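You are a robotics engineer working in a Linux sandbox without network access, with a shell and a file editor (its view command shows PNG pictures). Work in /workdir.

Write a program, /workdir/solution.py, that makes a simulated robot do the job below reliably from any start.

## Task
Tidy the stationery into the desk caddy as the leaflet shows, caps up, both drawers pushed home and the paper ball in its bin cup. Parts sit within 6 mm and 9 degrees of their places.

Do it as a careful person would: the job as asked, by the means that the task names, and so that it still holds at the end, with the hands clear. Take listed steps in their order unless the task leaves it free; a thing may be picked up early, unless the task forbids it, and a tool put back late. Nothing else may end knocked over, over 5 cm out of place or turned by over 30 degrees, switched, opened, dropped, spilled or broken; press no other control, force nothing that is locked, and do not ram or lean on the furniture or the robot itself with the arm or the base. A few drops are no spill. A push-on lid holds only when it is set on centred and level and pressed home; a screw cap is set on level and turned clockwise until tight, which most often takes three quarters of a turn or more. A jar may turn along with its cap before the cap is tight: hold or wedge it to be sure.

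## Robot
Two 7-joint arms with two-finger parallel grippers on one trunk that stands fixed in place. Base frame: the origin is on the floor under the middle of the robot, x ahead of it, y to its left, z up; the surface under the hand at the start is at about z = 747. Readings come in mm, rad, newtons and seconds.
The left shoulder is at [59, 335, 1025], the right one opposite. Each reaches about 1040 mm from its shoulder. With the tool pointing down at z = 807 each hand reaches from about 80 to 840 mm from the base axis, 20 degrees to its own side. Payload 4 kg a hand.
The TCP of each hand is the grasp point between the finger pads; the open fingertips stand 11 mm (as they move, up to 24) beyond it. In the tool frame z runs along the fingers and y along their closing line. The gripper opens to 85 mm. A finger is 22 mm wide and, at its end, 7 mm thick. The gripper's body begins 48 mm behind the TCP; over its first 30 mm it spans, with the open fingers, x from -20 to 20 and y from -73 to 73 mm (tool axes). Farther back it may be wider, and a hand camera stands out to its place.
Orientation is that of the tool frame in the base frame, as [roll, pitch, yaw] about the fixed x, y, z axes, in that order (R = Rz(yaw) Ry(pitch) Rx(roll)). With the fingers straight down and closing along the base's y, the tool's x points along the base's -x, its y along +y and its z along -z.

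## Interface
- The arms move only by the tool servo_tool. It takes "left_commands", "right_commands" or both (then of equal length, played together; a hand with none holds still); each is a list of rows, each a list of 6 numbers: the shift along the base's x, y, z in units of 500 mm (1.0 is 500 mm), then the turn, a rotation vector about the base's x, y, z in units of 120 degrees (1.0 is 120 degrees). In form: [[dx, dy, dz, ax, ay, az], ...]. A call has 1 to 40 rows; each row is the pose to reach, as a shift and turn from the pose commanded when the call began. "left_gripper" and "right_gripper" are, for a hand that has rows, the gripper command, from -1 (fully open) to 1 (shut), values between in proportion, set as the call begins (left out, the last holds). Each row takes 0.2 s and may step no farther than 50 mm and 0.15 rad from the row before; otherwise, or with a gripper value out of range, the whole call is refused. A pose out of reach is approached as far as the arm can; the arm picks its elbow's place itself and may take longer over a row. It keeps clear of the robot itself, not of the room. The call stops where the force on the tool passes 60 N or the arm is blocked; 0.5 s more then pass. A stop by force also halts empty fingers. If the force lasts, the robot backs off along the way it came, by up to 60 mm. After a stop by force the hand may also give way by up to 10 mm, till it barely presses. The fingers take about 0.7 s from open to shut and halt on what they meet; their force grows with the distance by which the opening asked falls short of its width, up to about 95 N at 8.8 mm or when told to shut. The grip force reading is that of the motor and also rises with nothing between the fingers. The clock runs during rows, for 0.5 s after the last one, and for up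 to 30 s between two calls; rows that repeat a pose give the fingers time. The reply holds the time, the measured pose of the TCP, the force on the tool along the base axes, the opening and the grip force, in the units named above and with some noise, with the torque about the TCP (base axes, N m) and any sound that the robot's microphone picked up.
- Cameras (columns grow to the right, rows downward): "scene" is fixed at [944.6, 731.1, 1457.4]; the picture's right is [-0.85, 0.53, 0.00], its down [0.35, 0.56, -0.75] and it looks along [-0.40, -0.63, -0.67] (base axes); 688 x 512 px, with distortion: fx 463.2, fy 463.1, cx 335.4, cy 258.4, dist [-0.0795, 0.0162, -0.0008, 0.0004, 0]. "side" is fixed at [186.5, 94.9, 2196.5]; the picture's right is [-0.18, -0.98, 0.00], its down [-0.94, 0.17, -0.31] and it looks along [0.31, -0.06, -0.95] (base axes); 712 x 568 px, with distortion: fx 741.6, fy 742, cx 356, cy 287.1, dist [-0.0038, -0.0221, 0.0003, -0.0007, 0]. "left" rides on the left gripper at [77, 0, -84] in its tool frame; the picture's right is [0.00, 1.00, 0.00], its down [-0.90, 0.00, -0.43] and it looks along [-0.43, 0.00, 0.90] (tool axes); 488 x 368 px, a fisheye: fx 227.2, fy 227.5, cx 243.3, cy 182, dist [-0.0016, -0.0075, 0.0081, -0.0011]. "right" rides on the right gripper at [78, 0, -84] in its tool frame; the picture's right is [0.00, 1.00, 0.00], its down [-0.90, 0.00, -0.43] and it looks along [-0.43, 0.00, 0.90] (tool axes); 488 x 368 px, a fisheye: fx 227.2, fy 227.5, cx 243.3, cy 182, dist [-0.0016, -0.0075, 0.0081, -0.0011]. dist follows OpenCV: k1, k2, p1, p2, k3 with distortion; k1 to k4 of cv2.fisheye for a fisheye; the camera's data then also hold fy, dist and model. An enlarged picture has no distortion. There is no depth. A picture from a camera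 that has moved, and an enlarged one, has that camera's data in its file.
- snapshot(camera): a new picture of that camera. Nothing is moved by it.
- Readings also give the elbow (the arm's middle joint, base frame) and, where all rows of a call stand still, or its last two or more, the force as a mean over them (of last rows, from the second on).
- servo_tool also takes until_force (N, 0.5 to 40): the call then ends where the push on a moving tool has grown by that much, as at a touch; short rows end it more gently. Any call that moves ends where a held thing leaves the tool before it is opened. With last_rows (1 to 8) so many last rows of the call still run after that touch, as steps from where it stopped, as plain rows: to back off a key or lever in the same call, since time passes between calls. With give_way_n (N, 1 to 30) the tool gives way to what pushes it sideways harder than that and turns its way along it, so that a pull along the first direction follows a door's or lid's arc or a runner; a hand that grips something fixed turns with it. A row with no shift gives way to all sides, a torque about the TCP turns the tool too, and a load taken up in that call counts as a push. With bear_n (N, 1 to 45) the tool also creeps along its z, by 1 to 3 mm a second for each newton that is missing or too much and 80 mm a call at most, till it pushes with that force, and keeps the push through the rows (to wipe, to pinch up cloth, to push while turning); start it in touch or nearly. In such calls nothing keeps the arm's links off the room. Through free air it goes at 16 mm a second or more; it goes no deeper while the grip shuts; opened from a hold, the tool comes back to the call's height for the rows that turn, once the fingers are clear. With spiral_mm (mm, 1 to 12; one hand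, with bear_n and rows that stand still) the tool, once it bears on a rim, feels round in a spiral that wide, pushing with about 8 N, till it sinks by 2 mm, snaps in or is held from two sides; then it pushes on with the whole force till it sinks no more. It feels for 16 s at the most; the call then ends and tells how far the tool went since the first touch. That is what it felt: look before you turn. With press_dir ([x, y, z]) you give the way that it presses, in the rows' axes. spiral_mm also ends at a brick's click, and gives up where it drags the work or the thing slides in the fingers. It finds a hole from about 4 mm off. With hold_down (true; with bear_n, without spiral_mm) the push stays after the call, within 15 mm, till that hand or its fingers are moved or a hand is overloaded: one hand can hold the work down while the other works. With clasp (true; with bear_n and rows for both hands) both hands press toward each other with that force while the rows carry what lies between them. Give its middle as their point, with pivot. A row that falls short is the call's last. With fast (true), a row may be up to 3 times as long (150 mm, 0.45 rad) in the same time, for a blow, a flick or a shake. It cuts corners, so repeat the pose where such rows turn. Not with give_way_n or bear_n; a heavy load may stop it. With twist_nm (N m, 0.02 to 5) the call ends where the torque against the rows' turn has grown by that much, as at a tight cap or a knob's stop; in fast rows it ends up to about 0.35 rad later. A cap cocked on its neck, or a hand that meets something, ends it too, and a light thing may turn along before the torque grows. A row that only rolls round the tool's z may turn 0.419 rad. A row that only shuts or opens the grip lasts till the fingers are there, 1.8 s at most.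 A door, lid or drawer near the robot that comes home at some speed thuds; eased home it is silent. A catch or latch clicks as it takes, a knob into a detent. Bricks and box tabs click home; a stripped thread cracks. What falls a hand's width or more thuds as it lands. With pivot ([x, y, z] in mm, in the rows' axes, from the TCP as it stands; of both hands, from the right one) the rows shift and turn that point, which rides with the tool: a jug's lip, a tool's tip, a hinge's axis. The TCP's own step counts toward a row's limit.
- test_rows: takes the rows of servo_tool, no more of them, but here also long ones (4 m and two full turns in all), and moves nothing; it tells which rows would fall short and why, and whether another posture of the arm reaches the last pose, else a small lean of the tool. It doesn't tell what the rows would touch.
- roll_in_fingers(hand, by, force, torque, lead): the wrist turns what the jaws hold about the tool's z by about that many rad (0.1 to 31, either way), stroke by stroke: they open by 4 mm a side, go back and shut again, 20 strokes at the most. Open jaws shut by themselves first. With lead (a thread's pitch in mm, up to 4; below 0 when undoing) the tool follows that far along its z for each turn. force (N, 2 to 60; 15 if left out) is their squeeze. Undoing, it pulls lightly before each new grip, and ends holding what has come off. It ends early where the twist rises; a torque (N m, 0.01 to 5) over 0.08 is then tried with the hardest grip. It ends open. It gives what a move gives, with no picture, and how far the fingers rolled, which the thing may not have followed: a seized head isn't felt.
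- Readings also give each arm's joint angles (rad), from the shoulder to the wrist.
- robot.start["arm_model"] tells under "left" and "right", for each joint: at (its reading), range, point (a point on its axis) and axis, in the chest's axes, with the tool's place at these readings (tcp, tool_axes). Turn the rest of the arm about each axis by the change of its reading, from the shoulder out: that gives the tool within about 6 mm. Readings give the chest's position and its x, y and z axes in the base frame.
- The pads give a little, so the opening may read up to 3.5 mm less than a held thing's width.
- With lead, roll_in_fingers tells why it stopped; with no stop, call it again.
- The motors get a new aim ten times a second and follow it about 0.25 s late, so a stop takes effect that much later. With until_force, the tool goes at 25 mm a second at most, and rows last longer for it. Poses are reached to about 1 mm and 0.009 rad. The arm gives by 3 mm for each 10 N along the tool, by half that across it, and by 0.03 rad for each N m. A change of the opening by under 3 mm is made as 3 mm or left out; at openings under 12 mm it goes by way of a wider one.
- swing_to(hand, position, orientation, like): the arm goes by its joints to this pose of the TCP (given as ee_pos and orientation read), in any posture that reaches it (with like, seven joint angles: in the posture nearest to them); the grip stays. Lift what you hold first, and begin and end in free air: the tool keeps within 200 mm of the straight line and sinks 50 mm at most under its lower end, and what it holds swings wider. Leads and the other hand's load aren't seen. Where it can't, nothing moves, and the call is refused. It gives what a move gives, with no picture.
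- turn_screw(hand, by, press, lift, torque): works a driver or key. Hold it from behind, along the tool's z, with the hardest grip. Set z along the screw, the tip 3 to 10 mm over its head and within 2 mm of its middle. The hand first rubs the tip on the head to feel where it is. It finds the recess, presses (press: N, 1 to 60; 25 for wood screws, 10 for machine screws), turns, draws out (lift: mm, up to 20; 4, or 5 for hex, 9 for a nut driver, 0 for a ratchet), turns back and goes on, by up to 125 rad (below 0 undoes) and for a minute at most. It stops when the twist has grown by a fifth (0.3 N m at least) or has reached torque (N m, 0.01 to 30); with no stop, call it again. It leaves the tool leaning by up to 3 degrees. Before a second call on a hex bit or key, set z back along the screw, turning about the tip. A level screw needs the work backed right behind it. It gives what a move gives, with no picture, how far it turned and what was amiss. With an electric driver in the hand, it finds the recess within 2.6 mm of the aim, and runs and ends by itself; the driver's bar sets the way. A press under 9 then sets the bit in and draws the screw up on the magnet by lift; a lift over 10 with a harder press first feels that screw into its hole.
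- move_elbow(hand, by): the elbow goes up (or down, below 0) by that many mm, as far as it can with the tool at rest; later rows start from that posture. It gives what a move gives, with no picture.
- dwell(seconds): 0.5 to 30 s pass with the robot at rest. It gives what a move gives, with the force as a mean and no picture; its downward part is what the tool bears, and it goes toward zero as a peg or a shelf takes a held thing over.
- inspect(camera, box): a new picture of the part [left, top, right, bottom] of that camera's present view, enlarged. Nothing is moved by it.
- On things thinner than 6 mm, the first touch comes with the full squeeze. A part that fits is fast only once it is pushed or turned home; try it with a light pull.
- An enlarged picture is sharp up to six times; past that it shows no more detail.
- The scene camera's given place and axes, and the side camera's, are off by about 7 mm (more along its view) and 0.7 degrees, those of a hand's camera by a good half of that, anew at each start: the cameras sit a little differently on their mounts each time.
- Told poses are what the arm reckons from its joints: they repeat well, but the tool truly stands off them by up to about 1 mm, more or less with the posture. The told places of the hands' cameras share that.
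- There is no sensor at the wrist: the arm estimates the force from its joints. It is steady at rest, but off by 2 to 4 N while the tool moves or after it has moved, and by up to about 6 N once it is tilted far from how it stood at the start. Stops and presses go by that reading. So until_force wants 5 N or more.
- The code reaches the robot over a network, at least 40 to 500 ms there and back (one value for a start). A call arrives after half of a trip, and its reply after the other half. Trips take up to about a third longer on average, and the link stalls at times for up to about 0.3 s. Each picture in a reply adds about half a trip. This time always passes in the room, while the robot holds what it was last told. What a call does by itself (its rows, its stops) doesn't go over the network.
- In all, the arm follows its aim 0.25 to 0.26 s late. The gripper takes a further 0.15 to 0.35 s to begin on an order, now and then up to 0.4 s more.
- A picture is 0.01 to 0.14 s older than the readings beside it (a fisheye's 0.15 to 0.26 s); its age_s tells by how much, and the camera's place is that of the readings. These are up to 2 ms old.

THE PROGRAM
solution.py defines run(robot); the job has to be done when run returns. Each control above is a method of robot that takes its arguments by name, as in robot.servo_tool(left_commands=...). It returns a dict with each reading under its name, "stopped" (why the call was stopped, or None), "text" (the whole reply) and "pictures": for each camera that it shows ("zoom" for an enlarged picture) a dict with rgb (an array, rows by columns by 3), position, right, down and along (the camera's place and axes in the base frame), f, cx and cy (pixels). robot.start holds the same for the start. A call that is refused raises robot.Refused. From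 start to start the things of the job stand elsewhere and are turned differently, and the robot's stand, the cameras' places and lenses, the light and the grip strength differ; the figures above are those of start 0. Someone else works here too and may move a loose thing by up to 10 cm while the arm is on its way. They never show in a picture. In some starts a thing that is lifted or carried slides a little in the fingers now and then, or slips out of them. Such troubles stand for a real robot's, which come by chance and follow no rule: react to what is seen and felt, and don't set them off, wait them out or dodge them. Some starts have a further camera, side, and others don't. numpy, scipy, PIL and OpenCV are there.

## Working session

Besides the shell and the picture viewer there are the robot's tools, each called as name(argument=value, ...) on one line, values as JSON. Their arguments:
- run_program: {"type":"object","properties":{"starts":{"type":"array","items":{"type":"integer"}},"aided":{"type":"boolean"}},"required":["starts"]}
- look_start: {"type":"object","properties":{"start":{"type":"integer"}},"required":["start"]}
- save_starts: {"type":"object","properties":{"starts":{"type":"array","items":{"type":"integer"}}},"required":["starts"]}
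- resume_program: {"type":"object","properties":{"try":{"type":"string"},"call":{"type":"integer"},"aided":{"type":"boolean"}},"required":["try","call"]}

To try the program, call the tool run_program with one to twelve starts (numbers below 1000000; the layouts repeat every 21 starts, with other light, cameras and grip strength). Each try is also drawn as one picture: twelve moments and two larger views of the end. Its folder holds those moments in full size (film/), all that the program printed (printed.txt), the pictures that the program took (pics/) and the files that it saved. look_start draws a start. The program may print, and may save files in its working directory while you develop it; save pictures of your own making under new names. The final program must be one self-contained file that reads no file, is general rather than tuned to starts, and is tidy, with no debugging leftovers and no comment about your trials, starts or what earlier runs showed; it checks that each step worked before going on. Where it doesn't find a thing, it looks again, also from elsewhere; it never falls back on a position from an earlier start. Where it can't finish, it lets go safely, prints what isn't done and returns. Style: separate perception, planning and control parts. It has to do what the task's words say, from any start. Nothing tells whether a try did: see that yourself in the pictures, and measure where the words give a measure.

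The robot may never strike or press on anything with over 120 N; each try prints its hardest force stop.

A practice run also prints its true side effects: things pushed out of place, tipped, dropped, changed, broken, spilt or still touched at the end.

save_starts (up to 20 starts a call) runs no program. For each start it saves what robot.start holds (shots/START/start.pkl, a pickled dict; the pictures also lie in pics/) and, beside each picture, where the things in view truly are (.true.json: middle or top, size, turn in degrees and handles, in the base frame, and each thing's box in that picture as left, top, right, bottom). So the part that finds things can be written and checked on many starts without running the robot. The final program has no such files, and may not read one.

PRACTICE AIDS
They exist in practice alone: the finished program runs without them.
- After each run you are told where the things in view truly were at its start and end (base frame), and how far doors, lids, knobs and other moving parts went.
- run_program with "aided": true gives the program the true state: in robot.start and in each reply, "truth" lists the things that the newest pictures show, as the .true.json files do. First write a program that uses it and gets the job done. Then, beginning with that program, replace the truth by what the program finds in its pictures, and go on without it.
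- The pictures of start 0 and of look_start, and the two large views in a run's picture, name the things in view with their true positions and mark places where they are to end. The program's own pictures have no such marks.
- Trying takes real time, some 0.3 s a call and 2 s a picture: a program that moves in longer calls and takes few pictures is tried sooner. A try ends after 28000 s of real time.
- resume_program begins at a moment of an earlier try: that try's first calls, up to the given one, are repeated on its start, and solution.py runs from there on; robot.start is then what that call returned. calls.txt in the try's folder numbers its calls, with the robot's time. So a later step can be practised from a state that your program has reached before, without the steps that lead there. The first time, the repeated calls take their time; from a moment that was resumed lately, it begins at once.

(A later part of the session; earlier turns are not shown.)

```bash
cd /workdir && cat src/70_scout.py
```

```text
# ======================================================================================
# The job
# ======================================================================================

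class Scout:
    """Moves the hand cameras about to find the things and to keep the beliefs about them true."""

    SURE = 0.45     # the grade from which a thing counts as found
    LEAD = 0.07     # by so much of a grade a pose is clearly better than another
    UPSET = 0.12    # and by so much it overturns what is believed
    GONE = 0.28     # the support under which a thing isn't where it is expected
    SEARCH_ORDER = ("punch", "stapler", "memo block", "staple box", "paste stick", "green marker", "orange marker",
                    "black drawer", "tape", "grey drawer", "correction fluid", "paper ball")
    AREA = np.array([(300, -720), (980, 700)])
    # Where each hand surveys its half of the desk from: how far ahead and out (mm), and its tilt (degrees).
    STATIONS = ((480, 80, 15), (720, 80, 28), (720, 240, 28), (720, 400, 28), (480, 400, 15), (480, 240, 15))

    def __init__(self, hands, mover, desk):
        self.hands, self.mover, self.desk = hands, mover, desk
        self.outlooks = itertools.cycle(((0, 480), (-50, 420), (30, 450)))

    def look(self, points, sought, wish, sides=SIDES, distances=(230, 300, 400), staying=0.0):
        sides = [side for side in sides if not self.mover.holds(side)]
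        return self.hands.zoom(self.mover.face(points, sought, wish, sides, distances, staying), points)

    def survey(self):
        """Overlapping views of the desk from above, each time from other places."""
        views, (ahead, height) = [], next(self.outlooks)
        for side in (side for side in SIDES if not self.mover.holds(side)):
            arm = self.hands.arms[side]
            for x, y, tilt in self.STATIONS:
                axes = turn(EX, arm.outward * y / 2700) @ turn(EY, ahead / height - np.radians(tilt)) @ DOWNWARD
                eye = np.array([x + ahead, arm.outward * y, self.desk.level + height])
                self.mover.go(side, [frame(axes, eye - axes @ arm.camera[:3, 3])])
                views.append(self.hands.picture(side, (144, 10, 344, 210), height + 20))
        return views

    def explore(self):
        """Finds the leaflet, the caddy and the parts, and how the cameras truly sit."""
        desk, tiles = self.desk, self.survey()
        for camera in self.hands.cameras.values():
            camera.white = np.median([view.image[::8, ::8] for view in tiles if view.camera is camera], (0, 1, 2))
        desk.leaflet = find_leaflet(tiles, desk.level)
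        self.find_caddy(tiles)
        desk.fence([desk.caddy], 120)
        self.calibrate()
        desk.leaflet = find_leaflet(tiles, desk.level)
        parts, grades = sorted(desk.parts, key=lambda part: self.SEARCH_ORDER.index(part.kind.name)), {}
        for part in parts:
            part.scale = desk.caddy.scale
            for grades[part], part.pose in next(self.candidates(part, tiles, self.AREA))[:1]:
                part.known = True
            dev_note('tiles', part, round(grades.get(part, 0), 2))  #DEV
        doubtful = [part for part in parts if grades.get(part, 0) < 0.6 or part.kind.name in self.SEARCH_ORDER[-2:]]
        desk.fence([desk.caddy, *(part for part in parts if part not in doubtful)], 120)
        for part in doubtful:
            if not (part.known and self.examine(part)):
                self.search(part, tiles, self.AREA)
        desk.fence([desk.caddy, *desk.loose()])

    def find_caddy(self, tiles):
        desk, ranked = self.desk, []
        for pose in sightings(desk.caddy, tiles, desk.leaflet, *self.AREA, desk.level, [EZ])[:3]:
            guess = Thing(desk.caddy.kind, pose)
            views = [view for view in tiles if view.shows(guess.middle[None], desk.leaflet)[0]]
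            fit([guess], views, {guess: doubt(10, (0.5, 0.5, 3), 0.03)} | fresh_errors(views, 2, 0.3),
                desk.leaflet, (8, 5, 3, 1.5))
            ranked.append((grade(guess, views, desk.leaflet), guess))
            fresh_errors(views)
        dev_note('caddy', None, [round(c[0], 2) for c in ranked])  #DEV
        if not ranked:
            raise Setback("the caddy isn't to be seen")
        best = best_first(ranked)[0][1]
        desk.caddy.pose, desk.caddy.scale = best.pose, best.scale
        desk.caddy.known = desk.caddy.oriented = True

    def calibrate(self):
        """Measures the caddy, the desk's height and the cameras' mounts together, from widely differing views."""
        desk, caddy, views = self.desk, self.desk.caddy, []
        for side in SIDES[::-1]:
            own = []
            for distances in ((330, 400), (450, 520), (300, 360), (380, 480)):
                own.append(self.look(caddy.outside(), [caddy], unlike(own, caddy.middle), [side], distances, 9))
            self.mover.park(side, caddy.pose)
            views += own
        score = fit_mounts(caddy, views, desk.leaflet)
        dev_note('calibrated', caddy, round(score, 2), caddy.pose[2, 3].round(1), [step_between(np.eye(4), c.pose) * [1, 1, 1, 57, 57, 57] for c in self.hands.cameras.values()])  #DEV
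        dev_show('cal', [caddy], views, desk.leaflet)  #DEV
        if score < 0.5:
            for camera in self.hands.cameras.values():
                camera.pose = np.eye(4)
            raise Setback("the views of the caddy don't agree")
        desk.level = apply(caddy.pose, grid((-85, 85), (-65, 65), [0]) * caddy.scale)[:, 2].min()

    def others(self, thing):
        """The solids that may hide a thing."""
        return self.desk.solids(thing, grow=0.5)

    def rank(self, thing, poses, views, reaches=(4, 2, 1, 0.5), measure=grade):
        """Each pose of a resting thing fitted to the views, with its grade, the best first."""
        others, level, ranked = self.others(thing), self.desk.level, []
        for pose in poses:
            guess = Thing(thing.kind, pose, thing.scale)
            seen = views if len(views) < 5 else best_views(guess.middle, views, others, 4)
            raised = guess.bottom > level + 3
            if not (raised or guess.askew or thing is self.desk.caddy):
                guess.pose = guess.turned(aligning(guess.upward, EZ))
            if guess.bottom < level - 2.5:
                guess.pose = shifted(guess.pose, (level - guess.bottom) * EZ)
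            tilt = 2.0 if raised else 0.2
            likely = doubt(5, 6) if guess.askew else doubt((5, 5, 0.7), (tilt, tilt, 6))
            fit([guess], seen, {guess: likely} | fresh_errors(seen), others, reaches)
            ranked.append((measure(guess, seen, others), guess.pose))
            fresh_errors(seen)
        return best_first(ranked)

    def guesses(self, thing, views, area):
        """Batches of likely poses: flat on the desk, the usual side up first; any way up; flat on the caddy."""
        desk, others, ups = self.desk, self.others(thing), thing.kind.ups
        yield sightings(thing, views, others, *area, desk.level, ups[:1])
        if thing is not desk.caddy:
            yield sightings(thing, views, others, *area, desk.level, ups[1:])
            yield tumbles(thing, views, others, desk.room, *np.c_[area, (desk.level, desk.level + 140)])
            top = np.clip(np.array(desk.caddy.solids().bounds())[:, :2], *area)
            for height in (CADDY_TOP, TRAY, FLOOR):
                yield sightings(thing, views, others, *top, desk.level + height * thing.scale, ups)

    def candidates(self, thing, views, area):
        """Batches of graded poses at which a thing may rest, neither afloat nor inside another thing."""
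        for poses in self.guesses(thing, views, area):
            yield [entry for entry in self.rank(thing, poses, views, (4, 2, 1.2)) if self.desk.bears(thing, entry[1])]

    def examine(self, thing):
        """Looks closely at a resting thing, settles its pose and which way round it lies; gives whether it is there."""
        wish = unlike([], thing.middle) if thing.oriented else broadside(thing, [])
        views = [self.look(thing.outside(8), [thing], wish)]
        while True:
            wish = unlike(views, thing.middle) if thing.oriented or len(views) == 1 else broadside(thing, views)
            views.append(self.look(thing.outside(8), [thing], wish, staying=0 if thing.oriented else 9))
            ranked = (self.track if thing.oriented else self.orient)(thing, views)
            best, thing.pose = ranked[0]
            rivals = [score for score, pose in ranked if likeness_gap(thing, pose, thing.pose)[1] > 90]
            dev_note('examine', thing, thing.oriented, [round(c, 2) for c in [best, *rivals[:5]]], round(np.degrees(np.arccos(thing.pose[2, 2].clip(-1, 1)))))  #DEV
            clear = best > max(self.SURE, max(rivals, default=0) + self.LEAD)
            if clear and not thing.strayed and self.belied(thing, views):
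                thing.oriented, thing.strayed = False, True
            elif clear or len(views) >= 4 or best < 0.6 * self.SURE:
                dev_show('examine', [thing], views, self.others(thing))  #DEV
                thing.known = thing.oriented = best > self.SURE
                thing.strayed &= not thing.known
                return thing.known

    def track(self, thing, views):
        """A resting thing's pose fitted to the views, even if it has been shoved a little, with its support."""
        ranked = self.rank(thing, [thing.pose], views, measure=support)
        if ranked[0][0] < 0.65:
            ranked += self.rank(thing, [thing.pose], views, (1.5, 0.8, 0.5), support)
            ranked += self.rank(thing, shoves(thing, views), views, measure=support)
        return best_first(ranked)[:1]

    def orient(self, thing, views):
        """Graded poses for the ways round that a resting thing may lie, all tried at the place that fits best."""
        thing.pose = self.rank(thing, thing.nearby(), views)[0][1]
        return self.rank(thing, thing.nearby(), views)

    def belied(self, thing, views):
        """Whether the views show a part lying another way round than it is believed to."""
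        if thing.kind.reversible or thing is self.desk.caddy:
            return False
        rival, pose = self.rank(thing, thing.half_turns(), views)[0]
        alike = [back for back in Thing(thing.kind, pose, thing.scale).half_turns()
                 if likeness_gap(thing, back, thing.pose)[1] < 90]
        believed = self.rank(thing, [thing.pose, *alike], views)[0][0]
        dev_note('belied', None, thing.kind.name, round(believed, 2), round(rival, 2))  #DEV
        return rival > max(believed + self.UPSET, self.SURE)

    def search(self, thing, views, area):
        """Examines the poses that the views suggest, the convincing ones at once; gives whether the thing is found."""
        last, ranked = thing.pose, []
        thing.known = thing.oriented = False
        dev_search(self, thing, views, area)  #DEV

        def confirmed(pose):
            thing.pose, thing.known = pose, True
            if not self.examine(thing):
                thing.pose = last
            return thing.known

        for batch in self.candidates(thing, views, area):
            dev_note('search', None, thing.kind.name, [(round(c[0], 2), Thing(thing.kind, c[1]).middle.round(), round(np.degrees(np.arccos(c[1][2, 2].clip(-1, 1))))) for c in batch[:3]])  #DEV
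            if batch and batch[0][0] > 0.7 and confirmed(batch.pop(0)[1]):
                return True
            ranked += [entry for entry in batch if entry[0] > 0.2]
        entered = [pose for score, pose in self.rank(thing, self.desk.entries(thing), views)[:1] if score > 0.2]
        return any(map(confirmed, entered + distinct(thing, best_first(ranked))))

    def find(self, thing):
        """Finds a thing that isn't where it was thought to be: near there first, then anywhere."""
        if thing.strayed:
            place, reach = np.r_[thing.middle[:2], self.desk.level + 15], 100 + min(thing.radius, 60)
            points, views = place + reach * grid((-1, 0, 1), (-1, 0, 1), [0]), []
            for _ in range(3):
                wish = from_above(unlike(views, place))
                views.append(self.look(points, [self.desk.caddy], wish, distances=(390, 450), staying=9 * len(views)))
            if self.search(thing, views, np.array([place[:2] - reach, place[:2] + reach])):
                return
        if not self.search(thing, self.survey(), self.AREA):
            thing.strayed = False
            raise Setback(f"the {thing.kind.name} isn't to be seen")

    def locate(self, thing):
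        """Makes sure of a resting thing's pose, seeking it if it has gone."""
        if thing.known and not self.examine(thing):
            thing.lose()
        if not thing.known:
            self.find(thing)
        if thing is self.desk.caddy:
            self.desk.follow_caddy()

    def recall(self):
        """Finds again whatever has strayed."""
        for thing in [self.desk.caddy, *self.desk.parts]:
            if thing.strayed:
                self.locate(thing)

    def glance(self, thing, side):
        """A resting thing's pose as one camera sees it from where it is; None if the thing isn't there."""
        view = self.hands.zoom(side, thing.outside(6))
        score, pose = self.rank(thing, [thing.pose], [view], (3, 1.5, 0.8), support)[0]
        distance, angle = likeness_gap(thing, pose, thing.pose)
        dev_note('glance', thing, round(score, 2), round(distance, 1), round(angle, 1))  #DEV
        dev_show('glance', [Thing(thing.kind, pose, thing.scale)], [view], self.others(thing))  #DEV
        return pose if score > self.GONE and distance < 2.5 + 4 * score and angle < 6 else None

    def audit(self, part):
        """Checks those things round a part and round the caddy that the cameras can see from where they are."""
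        desk = self.desk
        for thing in [desk.caddy, *desk.loose()]:
            near = min(np.linalg.norm(thing.middle - site.middle) for site in (part, desk.caddy)) < 260
            sides = [side for side in SIDES if self.mover.unseen(side, thing.outside(3), thing) < 0.3]
            if thing is not part and near and sides and all(self.glance(thing, side) is None for side in sides):
                self.locate(thing)

    def widened(self, view, wanted=True):
        """A view just taken and, if wanted, one of the whole caddy from the same place."""
        return [view, self.hands.zoom(view.camera.side, self.desk.caddy.outside())] if wanted else [view]

    def measure_held(self, watches=0, caddy=False):
        """Measures how the part sits in the hand, by its own camera and by so many views of the other one.

        With `caddy`, the caddy is measured in the same views. Gives how far the part had slid (mm, degrees).
        """
        hands, desk, hold = self.hands, self.desk, self.mover.hold
        part, tool = hold.part, hands.pose(hold.side)
        things = [part, desk.caddy] if caddy else [part]
        points = np.r_[part.outside(3), desk.mouth(part)] if caddy else part.outside(8)
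        views = self.widened(hands.zoom(hold.side, points), caddy)
        wish, staying = across_grip(tool, views[0].eye - points.mean(0)), -0.4
        for _ in range(watches):
            views += self.widened(self.look(points, [part], wish, staying=staying), caddy)
            wish, staying = unlike(views[-1:], points.mean(0)), 9

        def fitted(thing, pose, others, credit=0):
            for each in things:
                each.pose = pose if each is thing else others[each]
            doubts = fresh_errors(views)
            if not part.kind.crumpled:
                doubts[part] = doubt((3, 0.5, 3), (0.6, 4, 0.6), axes=tool[:3, :3])
            if caddy:
                doubts[desk.caddy] = doubt((1.5, 1.5, 0.3), (0.05, 0.05, 0.5))
            fit(things, views, doubts, desk.solids(*things), (3, 1.5, 0.8, 0.5))
            return support(thing, views, self.others(thing), prior=(credit, 14)), thing.pose

        def settle(thing, expected, rivals):
            """Fits a thing where it is expected and, if that isn't convincing, at rival poses; gives the support."""
            before = {each: each.pose for each in things}
            score, pose = fitted(thing, expected, before, 9)
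            if score > 0.6 or thing.kind.crumpled:
                return score
            thing.pose = expected
            ranked = [(score + 0.05, pose), *(fitted(thing, rival, before) for rival in rivals())]
            return fitted(thing, best_first(ranked)[0][1], before)[0]

        expected = tool @ hold.inside
        play = 15 if caddy and desk.offset(part)[0] < part.kind.depth * part.scale - 20 else 90
        settle(part, expected, lambda: slips(part, tool, views, play))
        caddy_gone = caddy and settle(desk.caddy, desk.caddy.pose, lambda: shoves(desk.caddy, views)) < self.GONE
        hold.inside = inverse(tool) @ part.pose
        desk.follow_caddy()
        dev_note('held', part, round(support(part, views, self.others(part)), 2), step_between(expected, part.pose) * [1, 1, 1, 57, 57, 57], caddy and round(support(desk.caddy, views, self.others(desk.caddy)), 2))  #DEV
        dev_show('held', things, views, desk.solids(*things))  #DEV
        self.mover.check_hold()
        if caddy_gone:
            desk.caddy.strayed = True
            raise Setback("the caddy isn't where it was")
        return likeness_gap(part, expected, part.pose)

    def measure_drawer(self, drawer):
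        """Measures a drawer in its bay together with the caddy."""
        desk, points = self.desk, self.desk.mouth(drawer)
        views = self.widened(self.look(points, [drawer], along_axis(desk.caddy.pose[:3, 0], 55)))
        views += self.widened(self.look(points, [drawer], unlike(views, points.mean(0))))
        doubts = {drawer: doubt((0.6, 3, 0.4), (0.4, 0.3, 0.6), axes=desk.caddy.pose[:3, :3]),
                  desk.caddy: doubt((2, 2, 0.3), (0.05, 0.05, 1))} | fresh_errors(views)
        fit([drawer, desk.caddy], views, doubts, desk.solids(drawer, desk.caddy), (4, 2, 1, 0.5))
        desk.settle(drawer)
        desk.follow_caddy()
        dev_note('drawer', drawer, np.round(desk.offset(drawer), 1), round(support(drawer, views, self.others(drawer)), 2))  #DEV
        dev_show('drawer', [drawer, desk.caddy], views, desk.solids(drawer, desk.caddy))  #DEV

    def review(self):
        """Looks over the caddy once more; a part that has left its place no longer counts as put away."""
        desk, caddy = self.desk, self.desk.caddy
        self.locate(caddy)
        points, views = np.r_[caddy.outside(), caddy.middle + [80 * EZ]], []
        for _ in range(3):
            wish = from_above(unlike(views, caddy.middle))
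            views.append(self.look(points, [caddy, *desk.parts], wish, distances=(400,)))
        for part in (part for part in desk.parts if part.seated):
            if part.kind.slides:
                self.measure_drawer(part)
                continue
            score, pose = self.rank(part, [part.pose], views, (3, 1.5, 0.8), support)[0]
            dev_note('review', part, round(score, 2), np.round(likeness_gap(part, pose, part.pose), 1))  #DEV
            if score < self.SURE or likeness_gap(part, pose, part.pose)[0] > 3:
                self.locate(part)
                desk.settle(part)
        dev_show('review', desk.parts, views, caddy.solids())  #DEV
```

```bash
cd /workdir && cat src/80_job.py
```

```text
def backed(tool, distance=BACK_OFF):
    return shifted(tool, -distance * tool[:3, 2])


def groping(jams, way):
    """How far to aim beside a seat after so many jams at its mouth: in a spiral round the way in."""
    count = max(jams - 1, 0) % 10
    return 0.75 * np.sqrt(count) * turn(way, 2.4 * count) @ EX


class Tidier:
    """Puts the parts away one by one, checking each step and trying again after a setback."""

    TRIES = 8
    ROUNDS = 3
    PATIENCE = 3600.0  #DEV
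    #FINAL PATIENCE = 5400.0    # s, after which no further try is begun

    def __init__(self, robot):
        self.hands, self.desk = Hands(robot), Desk()
        self.mover = Mover(self.hands, self.desk)
        self.scout = Scout(self.hands, self.mover, self.desk)
        self.planner = Planner(self.hands.arms, self.desk)
        self.jams = dict.fromkeys(self.desk.parts, 0)

    def tidy(self):
        if not dev_resume(self) and not self.persist(self.scout.explore):  #DEV
        #FINAL if not self.persist(self.scout.explore):
            return
        for _ in range(self.ROUNDS):
            for part in self.desk.parts:
                if not part.seated:
                    if dev_skip(part): continue  #DEV
                    dev_checkpoint(self, part)  #DEV
                    self.persist(self.put_away, part)
            self.let_go()
            self.persist(self.scout.review)
            if not [name for name in self.undone() if name in CONFIG.get('only', [name])]: return  #DEV
            if not self.undone():
                return

    def undone(self):
        return [part.kind.name for part in self.desk.parts if not part.seated]

    def persist(self, step, *arguments):
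        """Tries a step until it works, and gives whether it did; before each try, finds again what has strayed."""
        for _ in range(self.TRIES):
            if self.hands.reading["time_s"] > self.PATIENCE:
                raise Setback("too many setbacks")
            try:
                self.scout.recall()
                step(*arguments)
                return True
            except Setback as setback:
                dev_note('SETBACK', arguments[0] if arguments else None, str(setback))  #DEV
                print(f"Setback: {setback}")
        return False

    def put_away(self, part):
        desk, scout, mover, planner = self.desk, self.scout, self.mover, self.planner
        in_hand = mover.hold and mover.hold.part is part and part.oriented
        if not (in_hand and planner.plan(part, planner.seats(part), mover.hold)[0]):
            self.let_go()
        scout.recall()
        scout.locate(desk.caddy if mover.hold else part)
        scout.audit(part)
        if mover.hold or not (desk.at_home(part) or desk.in_bay(part)):
            if not mover.hold:
                self.clear_way(part)
            self.bring(part, lambda: planner.seats(part))
            if not part.kind.slides:
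                part.pose = shifted(part.pose, -desk.offset(part)[0] * desk.way(part))
                scout.locate(part)
        if desk.in_bay(part):
            self.push_home(part)
        dev_note('DONE' if desk.at_home(part) else 'NOT HOME', part, np.round(desk.offset(part), 1))  #DEV
        if not desk.settle(part):
            raise Setback(f"the {part.kind.name} isn't home")

    def clear_way(self, part):
        """Moves aside the loose parts that keep a part from its seat, and the caddy if that isn't enough."""
        blockers = self.planner.blockers(part)
        if blockers is None:
            self.move_caddy(part)
            self.scout.locate(part)
            blockers = self.planner.blockers(part) or []
        self.set_aside(blockers, self.desk.footprint(self.desk.caddy.pose) + part.solids())

    def set_aside(self, parts, room):
        for part in parts:
            dev_note('blocker', part)  #DEV
            self.scout.locate(part)
            self.bring(part, lambda: self.planner.rests(part, room))

    def move_caddy(self, part):
        """Drags the caddy by its cup to where the hands can work on it and get at a part."""
        hands, mover, caddy = self.hands, self.mover, self.desk.caddy
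        self.scout.locate(caddy)
        path = self.planner.haul(part)
        dev_note('HAUL', caddy, step_between(path[0], path[-1]) * [1, 1, 1, 57, 57, 57])  #DEV
        if sum(gap(path[0], path[-1])) < 1:
            raise Setback("the caddy stands well, but a part can't be got into it")
        self.set_aside(*self.planner.swept(path))
        side, grip = self.planner.handle(path)
        with self.fingers_round(caddy, side, path @ grip, CUP_WALL):
            hands.grip(side, 0)
            for tool in path[1:] @ grip:
                stuck = mover.line(side, shifted(tool, EZ), 6, 3 * TOUCH)
                caddy.pose = shifted(hands.pose(side), -EZ) @ inverse(grip)
                self.desk.follow_caddy()
                if stuck:
                    break
        self.open_and_back(side, CUP_WALL)
        self.scout.locate(caddy)
        dev_note('HAULED', caddy, step_between(path[-1], caddy.pose) * [1, 1, 1, 57, 57, 57])  #DEV

    def bring(self, part, goals):
        """Takes a part to one of the stops that `goals` lists, by way of the desk if need be."""
        for _ in range(10):
            reaches, _ = self.planner.plan(part, goals(), self.mover.hold)
            dev_plan(part, reaches, _)  #DEV
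            if not reaches:
                raise Setback(f"no way to move the {part.kind.name}")
            if not self.mover.hold:
                self.take(part, reaches[0])
            elif self.put(reaches[0]) and len(reaches) == 1:
                return
        part.oriented = False
        raise Setback(f"the {part.kind.name} won't come to its place")

    @contextmanager
    def fingers_round(self, thing, side, tools, width):
        """Brings open fingers round a thing at the first of some tool poses; a setback there takes them away again."""
        grip = inverse(thing.pose) @ tools[0]
        self.mover.rise(side)
        self.hands.grip(side, width + 2 * GAP)
        self.mover.go(side, [backed(tools[0]), *tools])
        pose = self.scout.glance(thing, side)
        if pose is None:
            raise Setback(f"the {thing.kind.name} isn't where it was")
        thing.pose = pose
        try:
            if self.mover.line(side, pose @ grip, 4, TOUCH, 1.5):
                raise Setback(f"the fingers met something at the {thing.kind.name}")
            yield
        except Setback:
            thing.oriented &= thing is self.desk.caddy
            self.open_and_back(side, width)
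            raise

    def open_and_back(self, side, width):
        self.mover.hold = None
        self.hands.grip(side, width + 2 * GAP)
        self.mover.line(side, backed(self.hands.pose(side)), 8)

    def take(self, part, reach):
        hands, side, rise = self.hands, reach.side, reach.stop.lane[-1]
        tipping = inverse(part.pose) @ reach.stop.pose
        with self.fingers_round(part, side, [reach.tool, shifted(reach.tool, rise)], reach.width):
            self.close(side, reach.width, part.kind)
        self.mover.hold = Hold(side, part, inverse(hands.pose(side)) @ part.pose @ tipping, reach.width)
        self.mover.line(side, shifted(hands.pose(side), rise), 10)
        self.scout.measure_held()

    def close(self, side, width, kind):
        """Closes the fingers on a part of that width, no harder than it takes to hold it."""
        hands, last = self.hands, -2 * GAP
        for short, enough in kind.squeezes:
            if short - last < hands.LEAST_CHANGE:
                hands.grip(side, width + hands.LEAST_CHANGE)
            hands.grip(side, width - short)
            hands.settle()
            dev_note('squeeze', None, kind.name, round(hands.width(side) - width, 1), short, hands.pinch(side))  #DEV
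            if hands.width(side) > width + 4:
                break
            if hands.pinch(side) > enough:
                return
            last = short
        raise Setback(f"the fingers didn't close on the {kind.name} as they should")

    def put(self, reach):
        """Carries the held part to a stop and lets go; gives False if it has slid so that the plan no longer fits."""
        mover, hold, stop = self.mover, self.mover.hold, reach.stop
        goal = reach.tool @ hold.inside
        in_caddy = inverse(self.desk.caddy.pose) @ goal
        mover.go(hold.side, [*(shifted(reach.tool, offset) for offset in stop.lane[::-1]), backed(reach.tool)])
        if slid(self.scout.measure_held(1, stop.out is not None)):
            return False
        if stop.out is None:
            mover.line(hold.side, shifted(goal, 4 * EZ) @ inverse(hold.inside), 4, TOUCH)
            mover.line(hold.side, shifted(goal, -0.5 * EZ) @ inverse(hold.inside), 1, TOUCH)
        else:
            inserted = False
            try:
                inserted = not slid(gap(goal, self.desk.caddy.pose @ in_caddy)) and self.insert(in_caddy, stop)
            finally:
                if mover.hold and not inserted:
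                    self.draw_out()
            if not inserted:
                return False
        self.open_and_back(hold.side, hold.width)
        return True

    def insert(self, place, stop):
        """Leads the held part to a pose in the caddy's frame, watched by both cameras; gives whether it got there."""
        mover, desk, hold = self.mover, self.desk, self.mover.hold
        part = hold.part
        depth = part.kind.depth * part.scale - stop.out

        def goal():
            return desk.caddy.pose @ shifted(place, groping(self.jams[part], part.kind.way))

        def advance(short, pace, force=TOUCH):
            return mover.line(hold.side, shifted(goal(), short * desk.way(part)) @ inverse(hold.inside), pace, force)

        def watch(watches=1):
            """How far the part is short of its goal and beside its way, and whether it has slid."""
            slide = self.scout.measure_held(watches, True)
            miss = part.pose[:3, 3] - goal()[:3, 3]
            dev_note('miss', None, round(miss @ desk.way(part) - depth, 1), step_between(goal(), part.pose) * [1, 1, 1, 57, 57, 57])  #DEV
            return miss @ desk.way(part), np.linalg.norm(np.cross(miss, desk.way(part))), slid(slide)

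        if part.kind.slides:
            advance(depth + 14, 5)
            watch()
        for _ in range(5):
            advance(depth + 3, 4)
            _, beside, has_slid = watch(2 if self.jams[part] else 1)
            if has_slid:
                return False
            if beside > 0.4 * max(part.kind.leeway, 4):
                continue
            advance(max(depth - 7, 0), 1.5)
            short = watch()[0]
            dev_note('entered' if short < depth - 3 else 'JAM', None, round(short - depth, 1))  #DEV
            if short < depth - 3:
                if short > 5:
                    advance(4, 4)
                advance(-0.5, 1)
                return depth < 15 or watch()[0] < max(part.kind.leeway, 4, depth - 35)
            advance(depth + 5, 5, None)
            self.jams[part] += 1
        return False

    def draw_out(self):
        """Takes the held part straight back from its seat until it is clear of the caddy."""
        side, part = self.mover.hold.side, self.mover.hold.part
        length = part.kind.depth * part.scale + 14 - self.desk.offset(part)[0]
        if length > 2:
            self.mover.line(side, shifted(self.hands.pose(side), length * self.desk.way(part)), 6)

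    def let_go(self):
        """Sets down what is held: at a free place if there is a way to one, else straight below the hand."""
        mover = self.mover
        with suppress(Setback):
            if mover.hold:
                part = mover.hold.part
                self.bring(part, lambda: self.planner.rests(part))
        with suppress(Setback):
            if mover.hold:
                drop = mover.hold.part.bottom - self.desk.level + 1
                mover.line(mover.hold.side, shifted(self.hands.pose(mover.hold.side), -drop * EZ), 4, TOUCH)
        if mover.hold:
            mover.hold.part.lose()
            self.open_and_back(mover.hold.side, mover.hold.width)

    def withdraw(self):
        """Leaves the hands empty and clear of everything."""
        with suppress(Setback):
            self.let_go()
        for side in SIDES:
            with suppress(Setback):
                self.mover.park(side, self.desk.caddy.pose)

    def push_home(self, drawer):
        """Pushes a drawer in by its knob with the shut fingers, till it is seen to be at its stop."""
        mover, desk = self.mover, self.desk
        for past in (2.0, 3.0, 4.5):
            stroke, way = desk.offset(drawer)[0] + 12, desk.way(drawer)
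            cost, side, tool = self.planner.push(drawer, stroke)
            if not np.isfinite(cost):
                raise Setback(f"no room to push the {drawer.kind.name}")
            mover.rise(side)
            self.hands.grip(side, 0)
            mover.go(side, [shifted(tool, stroke * way), tool])
            if not mover.line(side, shifted(tool, 3 * way), 4, TOUCH):
                mover.line(side, shifted(tool, -past * way), 0.8, 1.5 * TOUCH)
            out = (self.hands.pose(side) - tool)[:3, 3] @ way
            drawer.pose = desk.seat(drawer, max(out, 0))
            mover.line(side, shifted(tool, (out + 14) * way), 8)
            mover.rise(side)
            self.scout.measure_drawer(drawer)
            if drawer.seated or not desk.in_bay(drawer):
                return


def slid(slide):
    return slide[0] > 3.5 or slide[1] > 5


def run(robot):
    tidier = Tidier(robot)
    try:
        tidier.tidy()
    except Setback as setback:
        print(f"Giving up: {setback}")
    finally:
        tidier.withdraw()
        undone = tidier.undone()
        print("Not done: " + ", ".join(undone) if undone else "All parts are in the caddy.")
```

```bash
cd /workdir && ls runs/048_start185/ | grep -a '^v0\(28\|30\|32\|34\|35\|40\|41\)' ; awk '$1>=268 && $1<=290' runs/048_start185/log.txt | cut -c1-260; awk '$1>=396 && $1<=420' runs/048_start185/log.txt | grep -av swing | cut -c1-260
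```

```text
v0284_examine.jpg
v0286_examine.jpg
v0287_glance.jpg
v0288_glance.jpg
v0289_glance.jpg
v0300_glance.jpg
v0306_held.jpg
v0320_held.jpg
v0340_held.jpg
v0354_held.jpg
v0414_drawer.jpg
 268    635    line  r 1 [0. 0. 0.] [ 614.8 -112.   779.9] F [-0.3, -2.1, 0.3] w 65.5 0.0 64.6 
 268    635 SETBACK grey drawer the grey drawer slipped out of the fingers | err [ 8.36 -1.43  2.64] dyaw 0 tilt 0
 268    635 PRINT Setback: the grey drawer slipped out of the fingers
 269    638    line  r 8 [ -0.26   0.42 110.28] [ 614.3 -112.1  890.7] F [0.9, -1.3, 0.9] w 65.5 0.1  
 270    640    swing r [ 563.8  -95.2 1055.3] qerr 0.02 perr 0.4 0.0 
 273    644    swing r [ 582.2 -127.6 1061.4] qerr 0.01 perr 0.5 0.2 
 276    648    swing r [ 566.4 -115.6 1057.5] qerr 0.05 perr 0.8 0.1 
 278    650 search  grey drawer [((0.82), ([ 652., -120.,  767.]), 0), ((0.55), ([ 652., -120.,  767.]), 0), ((0.46), ([ 673., -123.,  767.]), 0)] 
 279    656    swing l [606.2  -1.5 863.7] qerr 0.01 perr 0.4 0.1 
 282    662    swing r [ 644.  -136.1  924.7] qerr 0.04 perr 0.5 0.1 
 284    664 examine grey drawer False [(0.46), (0.38), (0.38), (0.35), (0.35), (0.34)] 180 | err [-1.67  0.1   1.58] dyaw -179 tilt 4
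 286    664 examine grey drawer True [(0.5)] 180 | err [-1.53 -0.08  1.89] dyaw -180 tilt 4
 286    664 belied  grey drawer 0.48 0.38 
 287    664 glance tape 0.76 0.9 0.1 | err [-1.52 -1.58  1.87] dyaw 89 tilt 0
 288    664 glance correction fluid 0.77 3.0 0.1 | err [ 0.41 -0.94  1.33] dyaw 155 tilt 0
 289    664 glance paper ball 0.8 3.9 0.0 | err [-0.13  1.84  1.26] dyaw 49 tilt 0
 289    664 plan grey drawer 5.0 l45/w55@[ 649. -119.  782.] > l45/w55@[560.  13. 798.] > r60/w55@[560. -17. 831.] > r30/w55@[ 664. -123.  789.]out40 rt 622
 290    674    line  l 1 [0. 0. 0.] [606.   -1.4 863.3] F [0.2, -0.1, 1.8] w 65.1 0.1 64.6 
 396    884    line  r 1 [0. 0. 0.] [ 646.2 -114.1  837.9] F [0.8, -0.9, 1.1] w 0.0 59.3 0.0 
 401    898    line  r 6 [  0.12   0.14 -29.91] [ 621.3 -103.2  789. ] F [-0.6, -2.9, 0.7] w 0.0 58.8  
 402    902    line  r 13 [ 47.27 -10.85  -0.18] [ 668.7 -114.4  788.5] F [1.0, -1.4, 1.4] w 0.0 59.1  
 403    905    line  r 7 [ 4.82 -1.04  0.04] [ 673.  -115.2  789. ] F [-1.2, -1.3, 0.7] w 0.0 59.2  
 404    906    line  r 2 [-13.91   3.19  -0.06] [ 659.8 -111.8  788.7] F [0.0, -1.9, 0.5] w 0.0 59.5  
 405    908    line  r 2 [ 0.31  0.18 29.99] [ 660.1 -111.8  818.6] F [2.0, -2.3, 0.8] w 0.0 59.3  
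 414    922 drawer grey drawer [0.6 1.2 0.6] 0.38 | err [-1.36  1.63  2.13] dyaw 180 tilt 180
 414    922 DONE grey drawer [0.6 1.2 0.6] | err [-1.36  1.63  2.13] dyaw 180 tilt 180
 414    922 CHECKPOINT black drawer rt 856 cpu 102
```

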